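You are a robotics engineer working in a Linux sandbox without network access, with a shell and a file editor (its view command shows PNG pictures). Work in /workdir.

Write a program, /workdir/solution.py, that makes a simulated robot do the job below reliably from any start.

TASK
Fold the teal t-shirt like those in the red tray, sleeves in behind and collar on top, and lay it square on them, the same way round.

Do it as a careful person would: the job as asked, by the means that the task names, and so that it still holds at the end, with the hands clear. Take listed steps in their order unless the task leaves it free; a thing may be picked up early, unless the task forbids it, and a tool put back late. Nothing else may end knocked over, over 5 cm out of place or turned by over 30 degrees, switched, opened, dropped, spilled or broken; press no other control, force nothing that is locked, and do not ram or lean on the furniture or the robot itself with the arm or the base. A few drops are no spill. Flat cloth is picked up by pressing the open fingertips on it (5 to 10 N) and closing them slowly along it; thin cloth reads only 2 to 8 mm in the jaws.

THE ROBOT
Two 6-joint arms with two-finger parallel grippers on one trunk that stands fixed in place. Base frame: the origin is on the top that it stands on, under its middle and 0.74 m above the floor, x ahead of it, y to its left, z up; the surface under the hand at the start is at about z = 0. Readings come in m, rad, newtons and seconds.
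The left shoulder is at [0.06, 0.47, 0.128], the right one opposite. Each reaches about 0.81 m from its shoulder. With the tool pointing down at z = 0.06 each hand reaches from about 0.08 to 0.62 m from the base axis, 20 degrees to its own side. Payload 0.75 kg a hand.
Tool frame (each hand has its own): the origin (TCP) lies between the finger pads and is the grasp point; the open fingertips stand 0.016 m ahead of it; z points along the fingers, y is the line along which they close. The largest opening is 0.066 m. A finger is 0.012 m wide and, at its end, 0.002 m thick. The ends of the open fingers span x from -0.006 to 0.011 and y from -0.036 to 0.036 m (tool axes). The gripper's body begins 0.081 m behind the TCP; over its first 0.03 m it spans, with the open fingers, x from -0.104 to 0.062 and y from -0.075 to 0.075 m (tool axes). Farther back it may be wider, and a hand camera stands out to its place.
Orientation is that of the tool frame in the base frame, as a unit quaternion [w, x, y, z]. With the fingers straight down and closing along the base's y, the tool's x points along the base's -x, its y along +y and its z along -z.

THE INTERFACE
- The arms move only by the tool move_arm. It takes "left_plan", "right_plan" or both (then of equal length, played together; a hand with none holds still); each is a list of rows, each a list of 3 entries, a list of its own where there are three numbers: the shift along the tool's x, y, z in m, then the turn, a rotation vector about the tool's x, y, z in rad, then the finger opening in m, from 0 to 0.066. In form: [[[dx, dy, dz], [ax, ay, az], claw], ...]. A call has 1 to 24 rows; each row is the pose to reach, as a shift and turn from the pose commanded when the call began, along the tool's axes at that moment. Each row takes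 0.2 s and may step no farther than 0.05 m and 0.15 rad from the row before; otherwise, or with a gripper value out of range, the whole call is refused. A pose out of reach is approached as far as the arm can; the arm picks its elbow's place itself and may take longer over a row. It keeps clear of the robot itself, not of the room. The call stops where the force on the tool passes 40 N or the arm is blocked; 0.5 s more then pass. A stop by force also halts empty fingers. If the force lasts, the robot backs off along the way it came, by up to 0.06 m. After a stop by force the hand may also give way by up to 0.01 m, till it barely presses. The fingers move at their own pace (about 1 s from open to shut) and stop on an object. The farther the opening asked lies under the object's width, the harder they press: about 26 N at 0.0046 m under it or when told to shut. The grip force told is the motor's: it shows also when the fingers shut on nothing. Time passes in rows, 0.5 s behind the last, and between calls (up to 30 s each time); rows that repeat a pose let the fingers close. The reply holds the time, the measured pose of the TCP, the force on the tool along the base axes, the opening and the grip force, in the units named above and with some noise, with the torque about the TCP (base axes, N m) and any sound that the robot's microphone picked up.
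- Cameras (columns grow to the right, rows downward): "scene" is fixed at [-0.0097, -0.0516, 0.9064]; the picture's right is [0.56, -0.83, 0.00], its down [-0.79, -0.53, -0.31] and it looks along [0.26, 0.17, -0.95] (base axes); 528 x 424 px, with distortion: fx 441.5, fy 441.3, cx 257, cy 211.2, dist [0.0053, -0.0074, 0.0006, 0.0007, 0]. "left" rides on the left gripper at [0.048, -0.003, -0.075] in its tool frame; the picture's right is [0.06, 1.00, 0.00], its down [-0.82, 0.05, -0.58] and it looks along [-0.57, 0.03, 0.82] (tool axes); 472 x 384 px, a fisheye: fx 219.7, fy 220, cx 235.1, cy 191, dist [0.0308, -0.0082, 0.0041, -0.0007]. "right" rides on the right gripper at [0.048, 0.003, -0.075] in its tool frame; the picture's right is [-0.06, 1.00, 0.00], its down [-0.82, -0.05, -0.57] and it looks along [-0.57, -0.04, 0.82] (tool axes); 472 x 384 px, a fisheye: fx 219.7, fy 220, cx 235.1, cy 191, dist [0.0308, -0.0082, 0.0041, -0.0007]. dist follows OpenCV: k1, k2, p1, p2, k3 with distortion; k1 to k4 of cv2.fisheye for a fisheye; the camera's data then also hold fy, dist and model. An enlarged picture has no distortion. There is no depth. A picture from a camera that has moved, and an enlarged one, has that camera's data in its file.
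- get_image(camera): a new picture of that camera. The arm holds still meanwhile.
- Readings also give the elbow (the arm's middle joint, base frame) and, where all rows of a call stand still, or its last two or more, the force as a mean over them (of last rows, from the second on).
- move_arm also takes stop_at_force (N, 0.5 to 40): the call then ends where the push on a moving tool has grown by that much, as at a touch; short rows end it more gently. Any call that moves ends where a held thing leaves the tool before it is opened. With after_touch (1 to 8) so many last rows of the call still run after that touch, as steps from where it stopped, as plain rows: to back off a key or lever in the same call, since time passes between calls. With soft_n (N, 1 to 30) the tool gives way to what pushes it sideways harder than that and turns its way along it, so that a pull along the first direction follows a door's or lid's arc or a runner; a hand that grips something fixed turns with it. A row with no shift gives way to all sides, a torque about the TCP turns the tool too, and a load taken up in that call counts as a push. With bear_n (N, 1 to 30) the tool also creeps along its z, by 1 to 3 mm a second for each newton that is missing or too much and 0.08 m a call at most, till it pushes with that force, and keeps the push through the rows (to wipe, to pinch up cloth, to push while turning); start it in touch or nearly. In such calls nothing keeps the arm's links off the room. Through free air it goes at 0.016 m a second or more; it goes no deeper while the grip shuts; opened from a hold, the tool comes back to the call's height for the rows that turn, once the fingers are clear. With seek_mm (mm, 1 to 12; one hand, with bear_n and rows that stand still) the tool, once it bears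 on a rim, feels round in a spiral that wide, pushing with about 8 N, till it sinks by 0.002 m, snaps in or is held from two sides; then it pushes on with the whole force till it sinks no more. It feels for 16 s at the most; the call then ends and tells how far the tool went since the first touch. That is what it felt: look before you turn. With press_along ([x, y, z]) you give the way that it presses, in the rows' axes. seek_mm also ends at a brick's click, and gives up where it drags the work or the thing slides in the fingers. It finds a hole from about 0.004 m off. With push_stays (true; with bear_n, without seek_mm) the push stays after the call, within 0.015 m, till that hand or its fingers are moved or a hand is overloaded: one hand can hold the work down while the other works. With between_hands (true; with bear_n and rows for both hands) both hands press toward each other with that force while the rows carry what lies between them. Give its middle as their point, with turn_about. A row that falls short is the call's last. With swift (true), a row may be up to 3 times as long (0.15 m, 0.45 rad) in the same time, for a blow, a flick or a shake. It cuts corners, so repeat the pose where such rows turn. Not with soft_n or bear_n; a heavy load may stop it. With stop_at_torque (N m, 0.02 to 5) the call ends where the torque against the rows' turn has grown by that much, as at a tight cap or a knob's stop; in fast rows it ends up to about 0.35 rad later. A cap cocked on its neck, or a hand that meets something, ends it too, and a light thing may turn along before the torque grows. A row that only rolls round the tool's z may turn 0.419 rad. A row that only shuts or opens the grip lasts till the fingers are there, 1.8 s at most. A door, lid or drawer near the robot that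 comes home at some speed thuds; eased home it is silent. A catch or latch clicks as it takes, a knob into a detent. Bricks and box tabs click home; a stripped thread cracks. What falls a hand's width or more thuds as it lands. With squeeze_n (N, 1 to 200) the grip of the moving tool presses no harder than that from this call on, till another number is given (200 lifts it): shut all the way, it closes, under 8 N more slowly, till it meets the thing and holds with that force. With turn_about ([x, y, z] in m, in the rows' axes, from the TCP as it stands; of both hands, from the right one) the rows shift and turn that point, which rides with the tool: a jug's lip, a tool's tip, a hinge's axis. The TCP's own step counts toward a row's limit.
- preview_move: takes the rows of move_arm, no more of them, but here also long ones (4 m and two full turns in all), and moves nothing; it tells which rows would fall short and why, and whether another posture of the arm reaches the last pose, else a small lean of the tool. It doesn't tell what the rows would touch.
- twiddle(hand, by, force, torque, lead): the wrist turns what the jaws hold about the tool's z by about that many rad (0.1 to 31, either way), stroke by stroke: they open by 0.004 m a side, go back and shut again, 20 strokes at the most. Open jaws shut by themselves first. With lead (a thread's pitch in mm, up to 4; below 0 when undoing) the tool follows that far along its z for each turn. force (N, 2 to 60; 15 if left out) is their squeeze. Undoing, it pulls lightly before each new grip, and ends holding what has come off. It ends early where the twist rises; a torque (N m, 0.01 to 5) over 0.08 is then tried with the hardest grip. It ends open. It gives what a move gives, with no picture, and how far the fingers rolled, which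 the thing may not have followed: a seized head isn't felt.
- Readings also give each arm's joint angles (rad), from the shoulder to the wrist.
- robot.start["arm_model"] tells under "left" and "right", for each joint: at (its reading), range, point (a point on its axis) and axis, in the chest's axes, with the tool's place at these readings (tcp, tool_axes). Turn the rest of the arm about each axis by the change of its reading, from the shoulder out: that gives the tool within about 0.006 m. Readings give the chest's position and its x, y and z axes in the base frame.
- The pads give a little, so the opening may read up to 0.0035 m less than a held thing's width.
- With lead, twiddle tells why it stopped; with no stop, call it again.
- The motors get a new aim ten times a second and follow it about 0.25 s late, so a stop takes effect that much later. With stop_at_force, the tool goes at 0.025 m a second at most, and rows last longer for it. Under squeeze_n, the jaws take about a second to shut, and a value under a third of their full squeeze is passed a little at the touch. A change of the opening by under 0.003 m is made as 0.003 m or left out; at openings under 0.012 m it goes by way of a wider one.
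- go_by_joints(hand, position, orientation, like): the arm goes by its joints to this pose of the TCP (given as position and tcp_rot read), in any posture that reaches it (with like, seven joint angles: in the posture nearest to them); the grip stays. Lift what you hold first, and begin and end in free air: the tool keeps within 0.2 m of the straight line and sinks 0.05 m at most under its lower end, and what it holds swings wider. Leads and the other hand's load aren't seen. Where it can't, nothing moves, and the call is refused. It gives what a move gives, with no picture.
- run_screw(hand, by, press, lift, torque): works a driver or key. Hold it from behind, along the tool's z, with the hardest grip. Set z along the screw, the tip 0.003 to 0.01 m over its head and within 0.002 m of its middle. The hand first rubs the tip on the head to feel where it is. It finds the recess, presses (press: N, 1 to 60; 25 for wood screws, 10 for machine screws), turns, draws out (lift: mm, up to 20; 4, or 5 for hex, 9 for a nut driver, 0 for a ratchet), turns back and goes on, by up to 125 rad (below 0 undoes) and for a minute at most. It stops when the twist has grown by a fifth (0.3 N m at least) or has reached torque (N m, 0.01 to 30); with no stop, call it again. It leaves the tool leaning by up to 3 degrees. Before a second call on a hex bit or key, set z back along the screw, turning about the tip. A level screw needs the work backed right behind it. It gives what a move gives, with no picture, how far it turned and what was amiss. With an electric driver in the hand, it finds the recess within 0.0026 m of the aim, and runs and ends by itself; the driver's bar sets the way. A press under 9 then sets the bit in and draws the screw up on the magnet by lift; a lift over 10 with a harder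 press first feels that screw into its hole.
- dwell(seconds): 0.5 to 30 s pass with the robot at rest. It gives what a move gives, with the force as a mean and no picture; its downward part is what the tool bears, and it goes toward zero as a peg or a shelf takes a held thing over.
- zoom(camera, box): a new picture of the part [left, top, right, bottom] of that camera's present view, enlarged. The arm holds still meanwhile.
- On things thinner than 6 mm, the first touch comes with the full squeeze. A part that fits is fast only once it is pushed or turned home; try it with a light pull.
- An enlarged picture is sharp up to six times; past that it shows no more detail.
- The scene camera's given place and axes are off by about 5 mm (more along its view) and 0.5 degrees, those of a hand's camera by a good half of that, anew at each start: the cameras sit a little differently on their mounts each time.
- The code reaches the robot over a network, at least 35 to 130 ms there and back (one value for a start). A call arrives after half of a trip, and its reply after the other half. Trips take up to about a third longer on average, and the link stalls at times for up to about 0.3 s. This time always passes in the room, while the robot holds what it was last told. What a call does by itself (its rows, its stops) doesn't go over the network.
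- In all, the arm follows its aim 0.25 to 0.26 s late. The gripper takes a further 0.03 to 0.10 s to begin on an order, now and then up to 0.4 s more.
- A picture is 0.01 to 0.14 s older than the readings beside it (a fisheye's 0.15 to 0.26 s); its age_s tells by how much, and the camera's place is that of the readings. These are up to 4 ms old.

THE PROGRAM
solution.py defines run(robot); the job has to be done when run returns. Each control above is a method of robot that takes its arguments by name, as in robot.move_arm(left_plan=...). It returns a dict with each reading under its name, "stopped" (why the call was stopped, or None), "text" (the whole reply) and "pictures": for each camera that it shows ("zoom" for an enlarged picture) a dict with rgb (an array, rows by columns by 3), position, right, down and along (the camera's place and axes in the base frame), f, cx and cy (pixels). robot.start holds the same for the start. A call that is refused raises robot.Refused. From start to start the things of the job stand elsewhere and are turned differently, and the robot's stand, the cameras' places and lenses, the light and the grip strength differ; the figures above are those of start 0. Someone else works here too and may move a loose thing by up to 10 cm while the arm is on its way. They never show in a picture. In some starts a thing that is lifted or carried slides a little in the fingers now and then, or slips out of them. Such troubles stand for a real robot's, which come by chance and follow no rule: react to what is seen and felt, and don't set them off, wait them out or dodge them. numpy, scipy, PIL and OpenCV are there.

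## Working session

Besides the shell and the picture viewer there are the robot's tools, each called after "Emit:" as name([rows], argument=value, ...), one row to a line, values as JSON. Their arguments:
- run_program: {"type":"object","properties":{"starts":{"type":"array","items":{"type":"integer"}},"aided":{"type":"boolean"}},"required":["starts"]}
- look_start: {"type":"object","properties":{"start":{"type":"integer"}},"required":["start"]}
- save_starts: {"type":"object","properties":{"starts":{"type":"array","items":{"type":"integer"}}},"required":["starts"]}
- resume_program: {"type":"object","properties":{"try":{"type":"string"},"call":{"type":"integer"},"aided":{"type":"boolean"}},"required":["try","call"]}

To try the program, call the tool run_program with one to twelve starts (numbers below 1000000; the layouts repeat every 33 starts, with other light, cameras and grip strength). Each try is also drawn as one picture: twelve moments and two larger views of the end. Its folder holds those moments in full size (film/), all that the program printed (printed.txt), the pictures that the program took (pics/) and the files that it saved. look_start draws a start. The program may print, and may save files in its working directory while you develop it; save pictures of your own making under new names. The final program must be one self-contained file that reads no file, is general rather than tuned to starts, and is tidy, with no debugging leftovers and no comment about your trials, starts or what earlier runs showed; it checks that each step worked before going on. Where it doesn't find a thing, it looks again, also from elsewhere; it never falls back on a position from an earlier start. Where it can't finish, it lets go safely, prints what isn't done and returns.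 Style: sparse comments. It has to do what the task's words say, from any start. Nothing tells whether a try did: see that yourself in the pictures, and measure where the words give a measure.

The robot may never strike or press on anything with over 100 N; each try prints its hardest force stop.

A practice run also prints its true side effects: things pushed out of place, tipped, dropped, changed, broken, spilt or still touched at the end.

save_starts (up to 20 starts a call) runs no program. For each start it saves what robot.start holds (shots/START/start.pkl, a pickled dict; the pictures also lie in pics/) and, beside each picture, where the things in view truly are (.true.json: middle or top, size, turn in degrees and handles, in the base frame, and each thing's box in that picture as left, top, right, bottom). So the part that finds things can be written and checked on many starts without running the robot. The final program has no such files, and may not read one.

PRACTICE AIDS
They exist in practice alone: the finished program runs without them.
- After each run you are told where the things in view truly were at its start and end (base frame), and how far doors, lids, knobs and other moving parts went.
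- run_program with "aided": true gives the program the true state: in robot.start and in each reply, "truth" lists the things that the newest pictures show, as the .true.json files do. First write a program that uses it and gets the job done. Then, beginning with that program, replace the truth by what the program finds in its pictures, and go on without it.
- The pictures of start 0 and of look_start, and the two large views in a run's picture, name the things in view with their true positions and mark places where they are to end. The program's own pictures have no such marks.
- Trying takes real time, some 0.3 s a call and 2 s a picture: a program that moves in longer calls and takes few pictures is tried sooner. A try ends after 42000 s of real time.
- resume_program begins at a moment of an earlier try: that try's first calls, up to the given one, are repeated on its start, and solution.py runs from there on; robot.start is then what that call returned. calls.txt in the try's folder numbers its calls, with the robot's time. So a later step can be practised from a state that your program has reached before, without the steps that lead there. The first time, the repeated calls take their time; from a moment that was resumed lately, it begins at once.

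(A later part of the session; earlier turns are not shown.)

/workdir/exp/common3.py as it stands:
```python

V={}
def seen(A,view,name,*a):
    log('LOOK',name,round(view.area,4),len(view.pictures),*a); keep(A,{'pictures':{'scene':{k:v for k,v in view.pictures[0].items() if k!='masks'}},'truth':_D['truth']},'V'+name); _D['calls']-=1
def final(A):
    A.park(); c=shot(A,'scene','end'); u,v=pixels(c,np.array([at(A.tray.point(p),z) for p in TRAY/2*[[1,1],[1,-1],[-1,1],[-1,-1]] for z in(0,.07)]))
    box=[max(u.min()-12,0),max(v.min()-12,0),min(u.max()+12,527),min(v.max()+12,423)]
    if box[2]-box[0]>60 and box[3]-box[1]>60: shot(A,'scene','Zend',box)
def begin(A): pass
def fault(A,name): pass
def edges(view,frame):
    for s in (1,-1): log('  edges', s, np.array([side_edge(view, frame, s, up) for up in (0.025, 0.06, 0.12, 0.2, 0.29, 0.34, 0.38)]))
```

View /workdir/tmp/v.png

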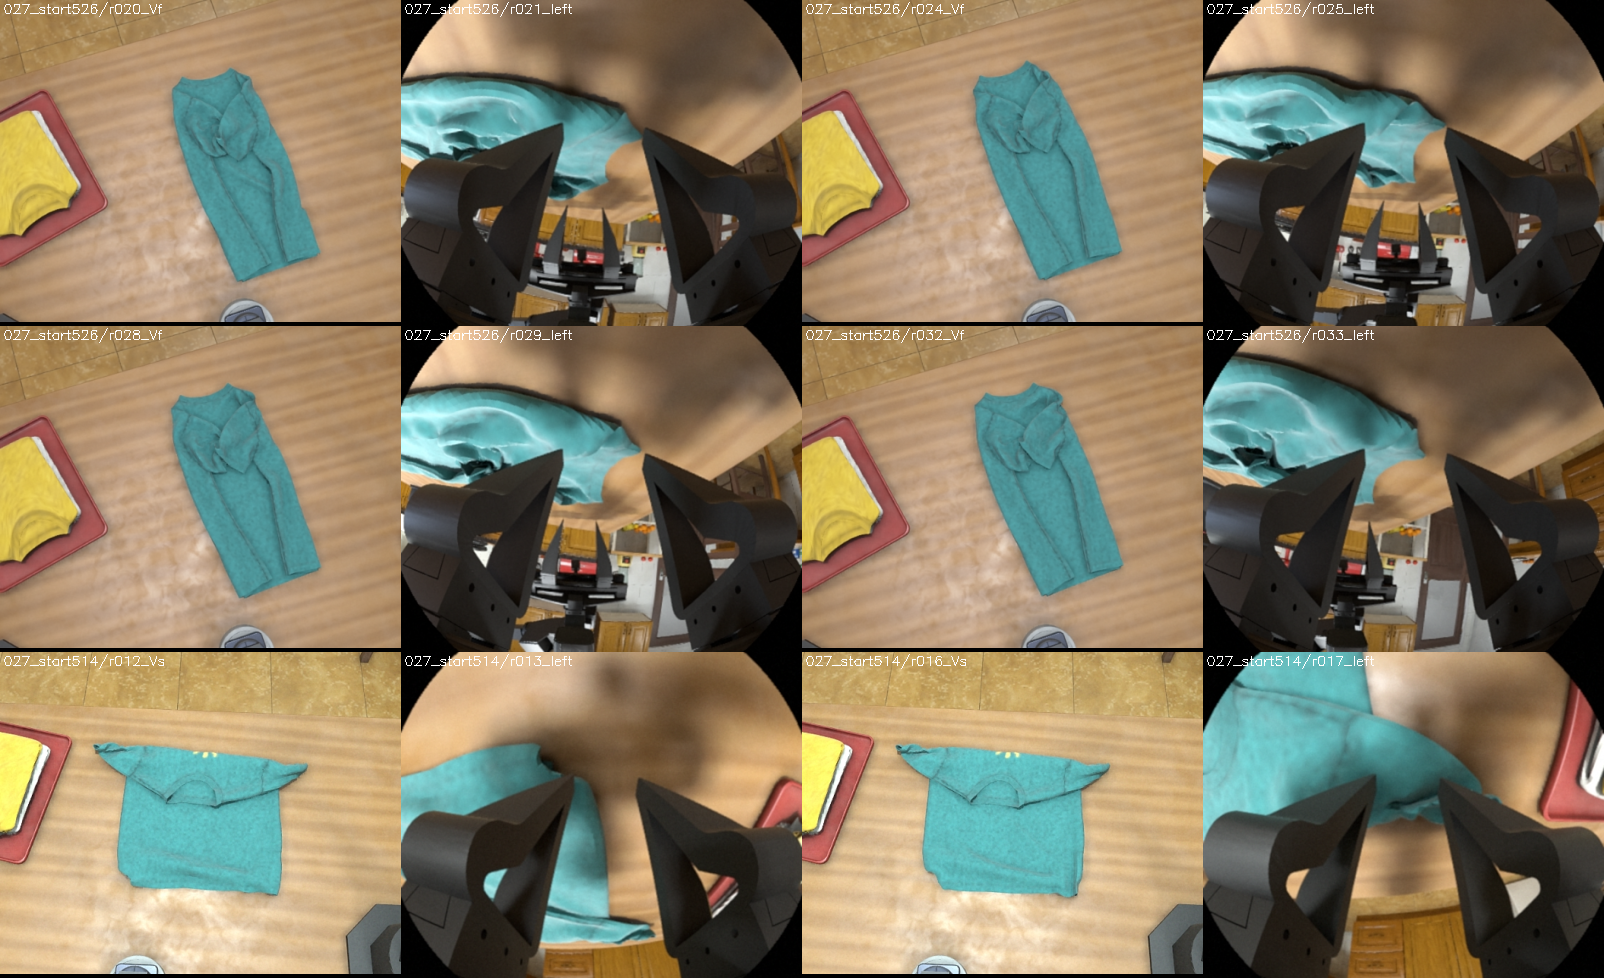

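```bash
cd /workdir && wc -l src/*.py exp/common3.py && cat build.sh && cat src/job.py
```

```text
  144 src/base0.py
   19 src/dev.py
  187 src/hands.py
  454 src/job.py
  185 src/motion.py
  125 src/tray.py
  277 src/vision.py
   12 exp/common3.py
 1403 total
#!/bin/bash
cd /workdir; cat src/motion.py src/dev.py src/vision.py src/tray.py src/hands.py "$@" > solution.py


FOLD, TAUT = 0.083, 0.006
RIM_GRIP, RIM_LEAN, FOOT = np.array([0.08, 0.145]), 0.2, 0.132
AHEAD = {"left": 0.0, "right": 0.0}
INWARD, INWARD_LEAN = {"left": -np.pi / 2, "right": np.pi / 2}, 0.42
PATIENCE, LAST_START = 650, 950


def by_side(first, second, leftward=(0, 1)):
    """Deals two things, each beginning with a place, to the left and the right hand."""
    return dict(zip(HANDS, sorted((first, second), key=lambda thing: -thing[0] @ leftward)))


def arc(start, end, rise, low):
    return [(at(start + (end - start) * (1 - np.cos(t)) / 2, low * t / np.pi + rise * np.sin(t)), None)
            for t in np.linspace(0, np.pi, 9)[1:]]


def over(frame, *way, slant=0.0):
    """A way for both hands along the frame's middle line, from (up, height) or (up, height, tilt)."""
    return [(frame.point((0, up)), height, wrap(frame.turn, np.pi) + slant, sum(tilt)) for up, height, *tilt in way]


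def side_edge(view, frame, side, up):
    return side * frame.local(view.edge(frame.point((0, up)), side * frame.across))[0]


def midway(view, frame, ups):
    return np.mean([view.edge(frame.point((0, up)), side * frame.across) for up in ups for side in (1, -1)], axis=0)


def middle_line(view, low, high):
    """The frame at the hem that runs through both places on the cloth."""
    line = Frame(low, angle(high - low))
    hem = [line.local(view.edge(line.point((across, 0)), -line.up))[1] for across in np.arange(-2, 3) * 0.02]
    return Frame(line.point((0, np.median(hem))), line.turn)


def find_neck(view, frame):
    points = TOP_PART[np.abs(TOP_PART[:, 0]) < 0.07]
    found = least_squares(lambda q: np.r_[sample(view.depth, frame.point(points + q)), 0.3 * q], [0.0, 0.0],
                          loss="soft_l1", f_scale=0.003, x_scale=0.01)
    return frame.point(found.x + [0, LENGTH])


def loose_hem(view, frame, side):
    """How far up to take this side of the hem; None if it is turned in."""
    return next((up for up in (0.06, 0.03) if side_edge(view, frame, side, up) > FOLD + 0.025), None)


def loose_sleeve(view, frame, side):
    """How far up to take this sleeve, or what else still stands out on its side; None if all is turned in."""
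    points = frame.local(view.cloth) * [side, 1]
    points = points[(points[:, 1] > 0.1) & (points[:, 1] < 0.39)]
    widest = points[:, 0].max()
    if widest > HALF:
        return np.clip(points[points[:, 0] > widest - 0.03, 1].mean() - 0.02, 0.255, 0.3)
    return min(points[points[:, 0] > widest - 0.01, 1].mean(), 0.36) if widest > FOLD + 0.036 else None


def near_foot(frame):
    return np.linalg.norm(frame.origin - SHOULDER[nearer(frame.origin)][:2]) < 0.31


def cleared(frame, margin=0.0):
    """The tray's frame, shifted as far as is needed to clear the nearer arm's foot."""
    foot = SHOULDER[nearer(frame.origin)][:2]
    gap = frame.point(np.clip(frame.local(foot), -TRAY / 2, TRAY / 2)) - foot
    return Frame(frame.origin + unit(gap) * max(FOOT + margin - np.linalg.norm(gap), 0), frame.turn)


class Job(Hands):
    tray = tray_picture = home = lay = None
    seat, side, misses = Frame((0, 0), 0), 1, 0

    def in_time(self):
        return self.reading["time_s"] < V.get('limit', 620)

    def expect(self, fine, complaint):
        """Begins again over a flaw while there is time for that."""
        if not fine:
            if self.reading["time_s"] < PATIENCE:
                raise Setback(complaint)
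            print("Not as it should be:", complaint)

    def find_tray(self):
        """Finds the tray anew, with its frame pointing to the pile's collars."""
        self.park()
        scene, spots = self.picture("scene"), list(LOOKOUTS)
        rim = rim_points(scene)
        if self.tray is not None:
            spots.insert(0, self.tray.origin)
        elif len(rim) > 60:
            spots.insert(0, np.array(cv2.minAreaRect(rim.astype(np.float32))[0]))
        for spot in spots:
            for _ in range(2):
                frame, picture, share = fit_tray([self.peer(spot, 0.35), scene])
                if frame is None:
                    break
                if share > (0.17 if self.tray and np.linalg.norm(frame.origin - spot) < 0.06 else 0.5):
                    ends = [frame, Frame(frame.origin, frame.turn + np.pi)]
                    self.tray = max(ends, key=lambda end: neckline(picture, end, PILE_TOP)
                                    if self.tray is None else end.up @ self.tray.up)
                    self.tray_picture, self.seat = picture, seat_in(picture, self.tray) or self.seat
                    log('  seat', self.seat.origin, np.degrees(self.seat.turn).round(1))  #DEV
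                    return
                spot = frame.origin
        raise Setback("the red tray was not found")

    def stroke(self, place, turn, choice):
        """Takes the tray by the rim at its collar end, slides its middle to place and turns it; True if it got there."""
        tray, hand = self.tray, nearer(self.tray.origin)
        goal, way = Frame(place, tray.turn + turn), tray.local(place) + [turn * RIM_GRIP[1], 0]

        def awkward(p):
            room = min(np.linalg.norm(frame.point(p) - SHOULDER[hand][:2]) for frame in (tray, goal))
            return abs(p[0] * (way[1] + abs(way[0]) / 2) - p[1] * way[0]) + 3 * max(0.215 - room, 0)

        spot = sorted(RIM_GRIP * [[1, 1], [-1, 1]], key=awkward)[choice]
        # The hand leans outward, which keeps the back of its inner finger off the pile.
        rot = pinch_pose(hand, tray.point(spot), tray.up, tilt=RIM_LEAN * at(tray.across, 0))
        if rot is None:
            return False
        swing = wrap(heading(hand, goal.point(spot)) - heading(hand, tray.point(spot)))
        if abs(roll(hand, tray.point(spot), rot) + turn - swing) > 2.5:
            rot = rot @ spin([0, 0, np.pi])

        def pose(share, height, claw=None):
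            frame = Frame(tray.origin + share * (place - tray.origin), tray.turn + share * turn)
            frame = cleared(frame, 0.03 * np.sin(np.pi * share)) if 0 < share < 1 else frame
            turned_rot = spin([0, 0, share * turn]) @ rot
            return at(frame.point(spot + [0, RIM_LEAN * height]), height) - turned_rot @ TIP, turned_rot, claw

        self.park([other for other in HANDS if other != hand])
        for lead, height, trust in (([self.rise(hand, 0.13), pose(0, 0.14, 0.028)], 0.1, 0.6), ([], 0.05, 0.7)):
            if not self.move({hand: lead + [pose(0, height)]}):
                return False
            rim = tray.local(rim_points(self.picture(hand))) - [spot[0], TRAY[1] / 2]
            rim = rim[(np.abs(rim) < 0.04).all(axis=1), 1]
            log('  rim' if lead else '  low', spot, place, round(turn, 2), len(rim), np.median(rim) if len(rim) else None)  #DEV
            if len(rim) < 12:
                return False
            spot[1] = RIM_GRIP[1] + trust * np.median(rim)
        self.home = self.home or tray
        self.move({hand: [pose(0, 0.03), pose(0, 0.002)]}, step=0.02)
        if self.tip(hand)[2] < 0.015:
            self.move({hand: [(self.place(hand) + [0, 0, 0.001], None, None)]})
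            self.grip([hand], 0.0, 200)
            care = {"stop_at_force": 20} if near_foot(tray) or near_foot(goal) else {}
            if self.holding([hand]) and self.move({hand: [pose(i / 6, 0.006) for i in range(7)]}, 0.025, **care):
                self.tray = goal
        self.release([hand], 0.018)
        return self.tray is goal

    def slide_tray(self, goal, slack):
        """Slides the tray to goal; it is turned clear of the arm's foot, its collar end going round the far way."""
        choice = 0
        for _ in range(14):
            turn = wrap(goal.turn + self.side * np.pi / 2) - wrap(self.tray.turn + self.side * np.pi / 2)
            if np.linalg.norm(goal.origin - self.tray.origin) < slack and abs(turn) < 7 * slack:
                return
            wide = abs(turn) > (0.25 if near_foot(goal) and self.tray.up[0] > 0 else 0.7)
            limit = 0.3 if near_foot(self.tray) and wide else 1.15
            done = self.stroke(np.array([0.36, self.side * 0.26]) if wide else goal.origin,
                               np.clip(turn + np.clip(turn / 3, -0.08, 0.08), -limit, limit), choice)
            choice = 0 if done else 1 - choice
            self.find_tray()
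        raise Setback("the tray could not be slid into place")

    def make_room(self):
        if (self.side * self.tray.point(TRAY * CORNERS)[:, 1]).min() < 0.165 or self.tray.up[0] > -0.7:
            self.slide_tray(Frame((np.clip(self.tray.origin[0], 0.34, 0.38), self.side * 0.35), np.pi), 0.035)

    def put_tray_back(self):
        if self.home is not None:
            away = unit(cleared(self.home).origin - self.home.origin)
            self.slide_tray(Frame(self.home.origin + 0.014 * away, self.home.turn), 0.022)
            self.inspect(0.032)

    def string_out(self, hand):
        """Lays what hangs from one hand down in a line toward the robot."""
        y = self.lay.origin[1] + SIDE[hand] * 0.03
        here, rot = self.tip(hand), upright(heading(hand, (0.3, y)))
        self.carry({hand: [(at(here, max(here[2], 0.38)), None)] + [
            (np.array([x, y, z]), rot) for x, z in ((0.46, 0.44), (0.43, 0.33), (0.3, 0.15), (0.17, 0.015))]})
        self.release([hand], 0.04)

    def let_go(self):
        """Sets down what is still held and clears the hands."""
        shut = [hand for hand in HANDS if self.claw[hand] == 0]
        bearer = [hand for hand in shut if self.holding([hand]) and self.tip(hand)[2] > 0.1
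                  and hand not in self.astray][:1]
        others = [hand for hand in shut if hand not in bearer]
        if others:
            self.release(others, 0.04)
        self.park([hand for hand in HANDS if hand not in bearer])
        for hand in bearer:
            self.string_out(hand)

    def draw_out(self):
        """Lifts the shirt with one hand from wherever it lies, on the table or on the pile, and strings it out."""
        view = self.survey(0.008)
        raised = beyond(self.tray, TRAY, view.cloth.mean(axis=0)) < 0
        if raised:
            view = self.survey(ON_PILE)
        room = -beyond(self.tray, PILE, GRID) if raised else beyond(self.tray, TRAY, GRID)
        spots = GRID[(view.depth > 0.02) & (room > 0.03) & (beyond(Frame((0.32, 0), 0), (0.8, 0.36), GRID) < 0)]
        if not len(spots):
            raise Setback("the shirt lies out of reach")
        spot = spots[np.argmax(np.linalg.norm(spots - view.cloth.mean(axis=0), axis=1))]
        hand = nearer(spot)
        self.pinch(view, {hand: (spot, along(heading(hand, spot) + np.pi / 2))}, 0.04, PILE_TOP * raised, 0.13)
        self.string_out(hand)

    def take_ends(self, view, ends, leftward=(0, 1)):
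        """Pinches two ends of the shirt; after a miss, the hands come straight from their shoulders."""
        spots = {}
        for hand, (end,) in by_side(*zip(ends), leftward).items():
            inward = unit(view.cloth[np.linalg.norm(view.cloth - end, axis=1) < 0.04].mean(axis=0) - end)
            yaw = heading(hand, end) if self.misses else angle(inward)
            spots[hand] = end + 0.024 * inward, along(yaw + np.pi / 2)
        if beyond(self.tray, TRAY, np.array([spot for spot, _ in spots.values()])).min() < 0.01:
            raise Missed("the cloth lies on the tray")
        self.pinch(view, spots, 0.04, clear=0.13, lean=0.3 if self.misses else 0.15)

    def spread(self, view, ends, leftward=(0, 1)):
        """Lifts the shirt by two ends, draws it taut and lays it away from the robot."""
        self.take_ends(view, ends, leftward)
        gap, facing = min(self.gap(), 0.44), self.grasp_line()[0]
        swing = [(self.lay.point((0, 0.22)), 0.16, facing / 2, 0)] if abs(facing) > 1 else []
        self.tow(gap, AHEAD, swing + over(self.lay, (0.18, 0.2), (0.09, 0.4)))
        fault(self, 'slip1')  #DEV
        while gap < 0.425:
            gap += 0.04 if gap < 0.37 else 0.02
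            self.tow(gap, AHEAD, over(self.lay, (0.09, 0.4)))
            if np.linalg.norm(self.aim["left"] - self.aim["right"]) \
                    - np.linalg.norm(self.place("left") - self.place("right")) > 0.019:
                break
        self.tow(gap - 0.015, AHEAD, over(self.lay, (0.085, 0.35), (0.12, 0.28), (0.2, 0.18), (0.375, 0.014)))
        self.release(HANDS, 0.04)

    def turn_sideways(self, view, frame):
        """Lays the shirt crosswise by its sleeves, so that each hand can take the other's; gives their places."""
        self.take_ends(view, find_sleeves(view, frame))
        way = [(np.array([0.33, -self.side * y]), height, self.side * turn * np.pi / 2, 0) for y, height, turn in (
            (0.085, 0.2, 0), (0.13, 0.38, 0.5), (0.2, 0.38, 1), (0.18, 0.27, 1), (0.11, 0.15, 1), (-0.02, 0.014, 1))]
        self.tow(0.31, AHEAD, way)
        self.release(HANDS, 0.04)
        return [way[-1][0] + [x, self.side * 0.03] for x in (-0.2, 0.2)]

    def lay_by_hem(self, view, frame):
        """Hangs the shirt by the corners of its hem and lays it down toward the robot."""
        outline, spots = frame.local(view.outline), []
        for side in (1, -1):
            corner = outline[np.argmax(outline @ [side, -1])]
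            up = frame.local(view.edge(frame.point((corner[0] - side * 0.02, 0.05)), -frame.up))[1] + 0.008
            spots.append((frame.point((side * (side_edge(view, frame, side, up + 0.02) - 0.01), up)), frame.across))
        self.pinch(view, by_side(*spots), 0.032, lean=-0.3 if frame.origin[0] < 0.12 else 0)
        gap, (facing, yaws) = min(2 * HALF - 0.034, self.gap() + 0.03), self.grasp_line()
        way = [(frame.point((0, 0.14)), 0.2, facing, 0)] + over(
            self.lay, (0.32, 0.475), (0.45, 0.445), (0.41, 0.345), (0.25, 0.155), (0.09, 0.035, 0.15), (0.008, 0.008, 0.3))
        if V.get('fault') == 'slip2': self.tow(2 * HALF - 0.034, yaws, way[:2]); fault(self, 'slip2')  #DEV
        self.tow(gap, yaws, way)
        self.release(HANDS)

    def flatten(self):
        """Brings the shirt flat and face down with its hem toward the robot; gives the view and its frame."""
        done, self.misses = ["heaped"], 0
        while self.in_time():
            view = self.survey(0.008 if done[-1] == "heaped" else 0.004)
            frame, share = find_hem(view)
            seen(self, view, 's', 'hem', share, done[-4:])  #DEV
            whole = fit(view, frame, np.r_[HEM_PART, TOP_PART]) if share > 0.78 else None
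            flat = whole and np.percentile(misfit(view, whole, TOP_PART), 70) < 0.012 and whole.up @ self.lay.up > 0.95
            plain = whole and frame.up @ self.lay.up > 0.9 or share > 0.9
            bottom = bottom_edge(view, self.lay) if done[-1] == "spread" and not plain else None
            motif = view.layer(lambda picture: colours(picture)["yellow"])[view.depth > 0.03].sum() * CELL ** 2
            if whole: log('flat', np.percentile(misfit(view, whole, TOP_PART), 70), 'sun', motif, whole.origin, whole.turn)  #DEV
            try:
                if self.misses == 3:
                    self.draw_out()
                    done.append("heaped")
                elif done[-1] == "sideways":
                    self.spread(view, [nearest(view.outline, sleeve) for sleeve in sleeves], (self.side, 0))
                    done.append("spread")
                elif flat and motif > 0.0004:
                    sleeves = self.turn_sideways(view, whole)
                    done.append("sideways")
                elif flat and np.linalg.norm(whole.origin - self.lay.origin) < 0.04 and abs(wrap(whole.turn)) < 0.12:
                    return view, whole
                elif (bottom or whole) and done[-2:] != ["laid"] * 2:
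                    self.lay_by_hem(view, bottom or frame)
                    done.append("laid")
                else:
                    self.spread(view, find_sleeves(view, self.lay) if done[-1] == "laid"
                                else find_corners(view, self.lay) if done[-1] == "spread" else find_ends(view))
                    done.append("spread")
                self.misses = 0
            except Missed as e:
                log('MISSED', e)  #DEV
                self.misses = (self.misses + 1) % 4
                self.let_go()
        raise Setback("the shirt could not be laid flat")

    def turn_in(self, view, frame, side, up):
        """Takes the side's edge at that height and turns it over the fold line."""
        hand, edge = HANDS[::side][0], side_edge(view, frame, side, up)
        bite, slant = (0.03, 0.01) if up > 0.2 else (0.024, 0.0)
        start = frame.point((side * (edge - bite / 2 + 0.004), up))
        end = frame.point((side * (2 * FOLD - edge + 0.016), up + slant))
        shift = self.pinch(view, {hand: (start, frame.across)}, bite + 0.008)
        self.carry({hand: arc(self.tip(hand)[:2], end + shift, 0.33 * np.linalg.norm(end - start), 0.016)}, step=0.035)
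        log('  pull', side, np.array([edge, up]), frame.local(end), frame.local(self.reached(hand) - shift), self.holding([hand]))  #DEV
        self.release([hand], 0.02)

    def fold_down(self, view, strip):
        """Lifts the shoulders, which draws the strip out, and lays them just beyond the hem."""
        across = np.clip(min(side_edge(view, strip, side, 0.38) for side in (1, -1)) - 0.014, 0.058, 0.075)
        tops = [strip.local(view.edge(strip.point((side * across, 0.35)), strip.up))[1] for side in (1, -1)]
        top, slant = np.mean(tops) - 0.012, np.clip((tops[0] - tops[1]) / 2, -0.008, 0.008)
        spots = [(strip.point((side * across, top + side * slant)), strip.up) for side in (1, -1)]
        shift = self.pinch(view, by_side(*spots), 0.044, lean=INWARD_LEAN, tilt=0.06 * at(strip.across, 0))
        gap, line = max(self.gap(), 2 * across) + TAUT, Frame(strip.origin + shift, strip.turn)
        self.tow(gap, INWARD, over(line, (top + 0.005, 0.05, 0.06), (top + 0.02, 0.19)), INWARD_LEAN, 0.035)
        lifted, panel = View(self.picture("scene"), 0.006), Frame(strip.point((0, 0.115)), strip.turn)
        if not np.any(beyond(Frame(strip.point((0, 0.17)), strip.turn), (0.24, 0.16), lifted.cut) < 0):
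            hem = strip.local(lifted.edge(strip.point((0, 0.22)), -strip.up))[1]
            if abs(hem - 0.12) > 0.06:
                raise Setback("the strip did not follow its shoulders")
            panel = middle_line(lifted, midway(lifted, strip, (hem + 0.025, hem + 0.05)),
                                midway(lifted, strip, (hem + 0.12, hem + 0.15)))
        log('drag', 'tops', np.array(tops), 'gap', gap, 'panel', strip.local(panel.origin), wrap(panel.turn - strip.turn))  #DEV
        line = Frame(panel.point((0, -0.03)) + shift, panel.turn)
        self.tow(gap, INWARD, over(line, (0.23, 0.19), (0.12, 0.145), (0.035, 0.075, -0.3), (0, 0.028, -0.3)),
                 INWARD_LEAN, 0.04)
        self.release(HANDS, 0.03)

    def fold(self, view, frame):
        """Turns in the corners of the hem, then the sleeves, and folds the strip in half."""
        for _ in range(8):
            if sample(view.depth, frame.point([(0, 0.06), (0, 0.2), (0, 0.37)])).min() < 0.025:
                raise Setback("the shirt no longer lies straight")
            pulls = {side: loose_hem(view, frame, side) for side in (1, -1)}
            if not any(pulls.values()):
                frame = middle_line(view, midway(view, frame, (0.03, 0.06, 0.09)), find_neck(view, frame))
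                pulls = {side: loose_sleeve(view, frame, side) for side in (1, -1)}
            edges(view, frame)  #DEV
            try:
                if not any(pulls.values()):
                    halves = [side_edge(view, frame, side, up) for side in (1, -1) for up in np.arange(0.03, 0.37, 0.03)]
                    self.expect(min(halves) > FOLD - 0.026, "a side is turned in too far")
                    fault(self, 'strip')  #DEV
                    return self.fold_down(view, frame)
                for side, up in pulls.items():
                    if up:
                        self.turn_in(view, frame, side, up)
                view = self.survey(0.006)
            except Missed as e:
                log('MISSED', e)  #DEV
                self.let_go()
                old, view = view, self.survey(0.006)
                moved = view.cloth.mean(axis=0) - old.cloth.mean(axis=0)
                frame = follow(old, frame, view, Frame(frame.origin + moved, frame.turn))[0]
            seen(self, view, 'f')  #DEV
        raise Setback("the sides would not stay turned in")

    def draw_onto_pile(self, view):
        """Draws the bundle onto the pile by its fold; its open end trails all the way, which keeps it shut."""
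        bundle, (_, length) = rectangle(view.outline, self.lay.turn)
        spots = [(view.edge(bundle.point((across, 0)), bundle.up) - 0.008 * bundle.up, bundle.up)
                 for across in (0.068, -0.068)]
        shift = self.pinch(view, by_side(*spots), 0.04, lean=INWARD_LEAN)
        gap, pile = max(self.gap(), 0.136) + TAUT, seated(self.seat, tray_in(view.pictures[0], self.tray))
        line = Frame(pile.origin + shift, pile.turn)
        # The hands keep their slant to the bundle, so that its sides come square to the pile.
        slant = np.clip(wrap(angle(self.span()) - angle(bundle.across)), -0.12, 0.12)
        log('  slant', np.degrees(slant).round(1), 'pile', pile.origin, np.degrees(pile.turn).round(1))  #DEV
        self.tow(gap, INWARD, over(bundle, (length / 2 - 0.03, 0.07), (length / 2 - 0.125, 0.125), slant=slant)
                 + over(Frame(line.origin + [0, self.side * 0.03], line.turn), (0.17, 0.14), slant=slant),
                 INWARD_LEAN, 0.035)
        self.tow(gap, INWARD, over(line, (0.08, 0.185), (0.02, 0.17), (-0.045, 0.095), slant=slant), INWARD_LEAN, 0.03)
        for to_go, up, height in ((0.056, -0.086, 0.039), (0.015, -0.107, 0.031)):
            guess = Frame(pile.point((0, to_go)), pile.turn + np.pi)
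            now, share = follow(view, bundle, View(self.picture("scene"), ON_PILE), guess)
            log('  steer', up, pile.local(now.origin) - [0, to_go], round(np.degrees(now.turn - guess.turn), 1), 'share', round(share, 2))  #DEV
            trust = np.clip((share - 0.12) / 0.18, 0, 1) * (np.linalg.norm(now.origin - guess.origin) < 0.06)
            line = Frame(line.point((-trust * np.clip(pile.local(now.origin)[0], -0.03, 0.03), 0)), line.turn)
            self.tow(gap, INWARD, over(line, (up, PILE_TOP + height), slant=slant), INWARD_LEAN, 0.02)
        self.release(HANDS, 0.03, back=0.005, lift=0.07)

    def stack(self):
        """Checks the folded shirt, brings the tray next to it and lays it on the pile."""
        view = self.survey(0.012)
        bundle, size = rectangle(view.outline, self.lay.turn)
        stray = beyond(bundle, size, view.outline)
        seen(self, view, 'folded', 'bundle', bundle.origin, np.degrees(bundle.turn).round(1), size, stray.max().round(3), stray.min().round(3), stray.std().round(4), 'rumples', round(1e6 * rumples(view, bundle.point((0, -size[1] / 2)))))  #DEV
        self.expect(np.abs(size - PILE).max() < 0.026 and stray.max() < 0.02 and stray.std() < 0.01,
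                    "the folded shirt is not square")
        self.expect(rumples(view, bundle.point((0, -size[1] / 2))) < 0.0016, "the folded shirt is not smooth")
        fault(self, 'bundle')  #DEV
        self.find_tray()
        self.slide_tray(Frame((0.36, self.side * ((self.side * view.outline[:, 1]).max() + 0.165)), np.pi), 0.025)
        for _ in range(3):
            try:
                view = self.survey(0.012)
                seen(self, view, 'bundle')  #DEV
                return self.draw_onto_pile(view)
            except Missed as e:
                log('MISSED', e)  #DEV
                self.let_go()
        raise Setback("the folded shirt could not be picked up")

    def inspect(self, limit):
        off = misplacement(self.tray_picture, self.tray, self.seat)
        if limit < 0.03: final(self)  #DEV
        self.expect(off < limit, "the shirt does not lie square on the pile")

    def fold_and_stack(self):
        self.find_tray()
        self.side = SIDE[nearer(self.tray.origin)]
        self.lay = Frame((0.08, -self.side * 0.085), 0)
        for attempt in range(6):
            try:
                if attempt:
                    self.find_tray()
                    if np.mean(beyond(self.tray, TRAY, self.survey(0.008).cloth) < 0) > 0.05:
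                        self.draw_out()
                self.make_room()
                self.fold(*self.flatten())
                self.stack()
                self.find_tray()
                return self.inspect(0.027)
            except Setback as setback:
                log('SETBACK', setback, self.reading['time_s'], self.reading['stopped'])  #DEV
                print("Setback:", setback)
                self.let_go()
                if not self.in_time():
                    break
        raise Setback("the shirt is not folded and stacked")


def run(robot):
    job = Job(robot)
    begin(job)  #DEV
    for step in (job.fold_and_stack, job.put_tray_back):
        try:
            step()
        except (Setback, robot.Refused, ValueError, cv2.error) as trouble:
            log('GAVE UP', __import__('traceback').format_exc())  #DEV
            print("Not done:", trouble)
            job.let_go()
    job.park()
    if job.tray: final(job)  #DEV
```

```bash
cd /workdir && cat src/hands.py
```

```text
SIDE = {"left": 1, "right": -1}
PARK = {"left": (0.25, 0.48, 0.2), "right": (0.25, -0.52, 0.2)}
LOOKOUTS = np.array([[0.34, 0.3], [0.25, -0.25], [0.36, 0.0], [0.42, -0.3], [0.2, 0.15]])


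class Setback(Exception):
    """A step went wrong, and the work has to begin again."""


class Missed(Setback):
    """The fingers did not get the cloth, and the step can be tried again."""


def nearer(p):
    return "left" if p[1] > 0 else "right"


class Hands(Arms):
    doubted = False

    def picture(self, camera):
        reply = self.robot.get_image(camera=camera)
        picture = dict(reply["pictures"][camera])
        if camera in HANDS:
            picture["opening"] = self.width(camera)
        keep(self, dict(reply, pictures={camera: picture}), camera)  #DEV
        return picture

    def go(self, ways, step=0.047):
        if not self.move(ways, step):
            raise Setback("an arm was stopped on its way")

    def rise(self, hand, height):
        return at(self.aim[hand], max(self.aim[hand][2], height)), None, None

    def park(self, hands=HANDS):
        for hand in self.astray & set(hands):
            self.astray.discard(hand)
            self.move({hand: [self.rise(hand, 0.22)]})
            self.reset(hand, PARK[hand], upright(0))
        ways = {}
        for hand in hands:
            if np.linalg.norm(self.aim[hand] - PARK[hand]) > 0.02:
                # A stretched arm sheds its lean early, or its wrist would pass through the straight.
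                stretched = np.linalg.norm(self.aim[hand][:2] - SHOULDER[hand][:2]) > 0.6
                ways[hand] = [(self.rise(hand, 0.13)[0], upright(yaw_of(self.rot[hand])) if stretched else None, None),
                              (PARK[hand], upright(0), None)]
        if ways and self.move(ways):
            # Rows add up from the last command, so one that fell short would leave a lasting error.
            for hand in ways:
                self.reset(hand, PARK[hand], upright(0))

    def peer(self, spot, height=0.3):
        """A picture from the nearer hand's camera, looking down on spot past the fingers."""
        hand = nearer(spot)
        self.park([other for other in HANDS if other != hand])
        yaw = heading(hand, spot)
        place = at(spot - 0.01 * along(yaw), height)
        rot = reaching(hand, place, upright(yaw))
        place[:2] -= height * rot[:2, 2] / -rot[2, 2] * 0.6
        self.move({hand: [self.rise(hand, 0.15), (place, upright(yaw), 0.066)]})
        return self.picture(hand)

    def survey(self, height):
        """The whole shirt from above; the hands' cameras add what the scene camera doesn't show."""
        self.park()
        view, lookouts = View(self.picture("scene"), height), list(LOOKOUTS)
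        while view.area < 0.003:
            if not lookouts:
                raise Setback("the teal shirt was not found")
            view = View(self.peer(lookouts.pop(0)), height)
        for _ in range(3):
            if len(view.cut) < 8:
                break
            spot = nearest(view.cut, view.cut.mean(axis=0))
            view.add(self.peer(spot + 0.03 * unit(spot - view.cloth.mean(axis=0))))
        return view

    def pinch(self, view, spots, opening, floor=0.0, clear=0.08, lean=0.0, tilt=(0, 0, 0)):
        """Pinches the cloth at each hand's (spot, closing line); gives how far the hands saw the spots shifted."""
        rots = {hand: pinch_pose(hand, *spots[hand], lean, tilt) for hand in spots}
        if any(rot is None for rot in rots.values()):
            raise Missed("the cloth is out of reach")
        self.park([hand for hand in HANDS if hand not in spots])
        tips = {hand: spots[hand][0] for hand in spots}

        def tcp(hand, height):
            return at(tips[hand], floor + height) - rots[hand] @ TIP

        def press(hands):
            give = {hand: min(0.008, 10 / stiffness(hand, tips[hand])) for hand in hands}
            self.move({hand: [(tcp(hand, 0.012), None, None), (tcp(hand, 0.003 - give[hand]), None, None)]
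                       for hand in hands}, step=0.015)
            eased = {}
            for hand in hands:
                held, force = self.place(hand)[2] - self.aim[hand][2], np.linalg.norm(self.force(hand))
                if force > 25 and held > 0:
                    eased[hand] = held * (1 - 13 / force)
                elif not -0.0015 < held - give[hand] < 8 / stiffness(hand, tips[hand]):
                    eased[hand] = held - give[hand] - 0.001
            if eased:
                self.move({hand: [(self.aim[hand] + [0, 0, rise], None, None)] for hand, rise in eased.items()})
            before = {hand: self.place(hand) for hand in hands}
            self.grip(hands, 0.0)
            return {hand: (self.place(hand) - before[hand]) @ rots[hand][:, 1] for hand in hands}

        if not self.move({hand: [self.rise(hand, floor + clear + 0.02), (tcp(hand, clear), rots[hand], opening),
                                 (tcp(hand, 0.022 + 2 * (view.height - floor)), None, None)] for hand in spots}):
            raise Missed("an arm was stopped on its way to the cloth")
        shifts = {hand: shift_to_match(view.sign, self.picture(hand), tips[hand], view.height, 0.022, 0.036)
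                  for hand in spots}
        self.doubted = not self.doubted and any(shift is None for shift in shifts.values())
        if self.doubted:
            raise Missed("the cloth is not where it was seen")
        for hand in spots:
            shifts[hand] = np.zeros(2) if shifts[hand] is None else shifts[hand]
            # The soft joints trail sideways as they did on the way, and give outward under the press.
            out, lag = along(heading(hand, tips[hand])), (self.place(hand) - self.aim[hand])[:2]
            tips[hand] = tips[hand] + shifts[hand] - 0.6 * (lag - out * (lag @ out)) - 0.004 * out
        drifts = press(spots)
        empty = [hand for hand in spots if not self.holding([hand])]
        if empty:
            # A shutting hand drifts toward the finger that bears, so the other one is set lower.
            rots.update({hand: rots[hand] @ spin([np.clip(-12 * drifts[hand], -0.1, 0.1), 0, 0]) for hand in empty})
            self.move({hand: [(tcp(hand, 0.02), rots[hand], None)] for hand in empty})
            self.grip(empty, min(opening + 0.008, 0.066))
            for hand in empty:
                around = view.cloth - spots[hand][0]
                tips[hand] = tips[hand] + 0.008 * unit(around[np.linalg.norm(around, axis=1) < 0.035].sum(axis=0))
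            press(empty)
        if not self.holding(spots):
            raise Missed("the fingers shut on nothing")
        log('  got', *[self.reached(hand) - spots[hand][0] - shifts[hand] for hand in spots])  #DEV
        return np.mean(list(shifts.values()), axis=0)

    def holding(self, hands):
        return all(self.width(hand) > 0.0008 and self.reading[hand + "_grip_force"] > 4 for hand in hands)

    def tip(self, hand):
        return self.aim[hand] + self.rot[hand] @ TIP

    def reached(self, hand):
        return (self.place(hand) + self.facing(hand) @ TIP)[:2]

    def span(self):
        return self.reached("left") - self.reached("right")

    def gap(self):
        return np.linalg.norm(self.span())

    def carry(self, ways, step=0.047):
        """Moves the fingertips through (place, orientation); tells whether they got there with the cloth."""
        rows = {}
        for hand, way in ways.items():
            rot, rows[hand] = self.rot[hand], []
            for place, turn in way:
                rot = rot if turn is None else turn
                rows[hand].append((place - reaching(hand, place - rot @ TIP, rot) @ TIP, rot, None))
        return self.move(rows, step) and self.holding(ways)

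    def grasp_line(self):
        """The direction in which the two hands' line faces, and each hand's yaw against it."""
        facing = angle(self.tip("left") - self.tip("right")) - np.pi / 2
        return wrap(facing), {hand: yaw_of(self.rot[hand]) - facing for hand in HANDS}

    def tow(self, gap, yaws, way, lean=0.0, step=0.047):
        """Carries the cloth with the hands a gap apart through (middle, height, facing, tilt)."""
        ways = {hand: [] for hand in HANDS}
        for hand in HANDS:
            ahead = heading(hand, self.aim[hand])
            yaw = ahead + wrap(self.grasp_line()[0] + yaws[hand] - ahead) - self.grasp_line()[0]
            for middle, height, facing, tilt in way:
                across = along(facing + np.pi / 2)
                place = middle + SIDE[hand] * gap / 2 * across
                ahead = heading(hand, place)
                rot = upright(np.clip(facing + yaw, ahead - 2.3, ahead + 2.3), lean)
                ways[hand].append((at(place, height), spin(tilt * at(across, 0)) @ rot))
        if not self.carry(ways, step):
            raise Setback("the cloth slipped or an arm was stopped")

    def release(self, hands, opening=0.024, back=0.04, lift=0.0):
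        """Opens the fingers and draws them out of the cloth."""
        self.grip(hands, opening)
        self.move({hand: [(self.aim[hand] + [0, 0, lift] - back * self.rot[hand][:, 2], None, None)]
                   for hand in hands}, step=0.025)
```

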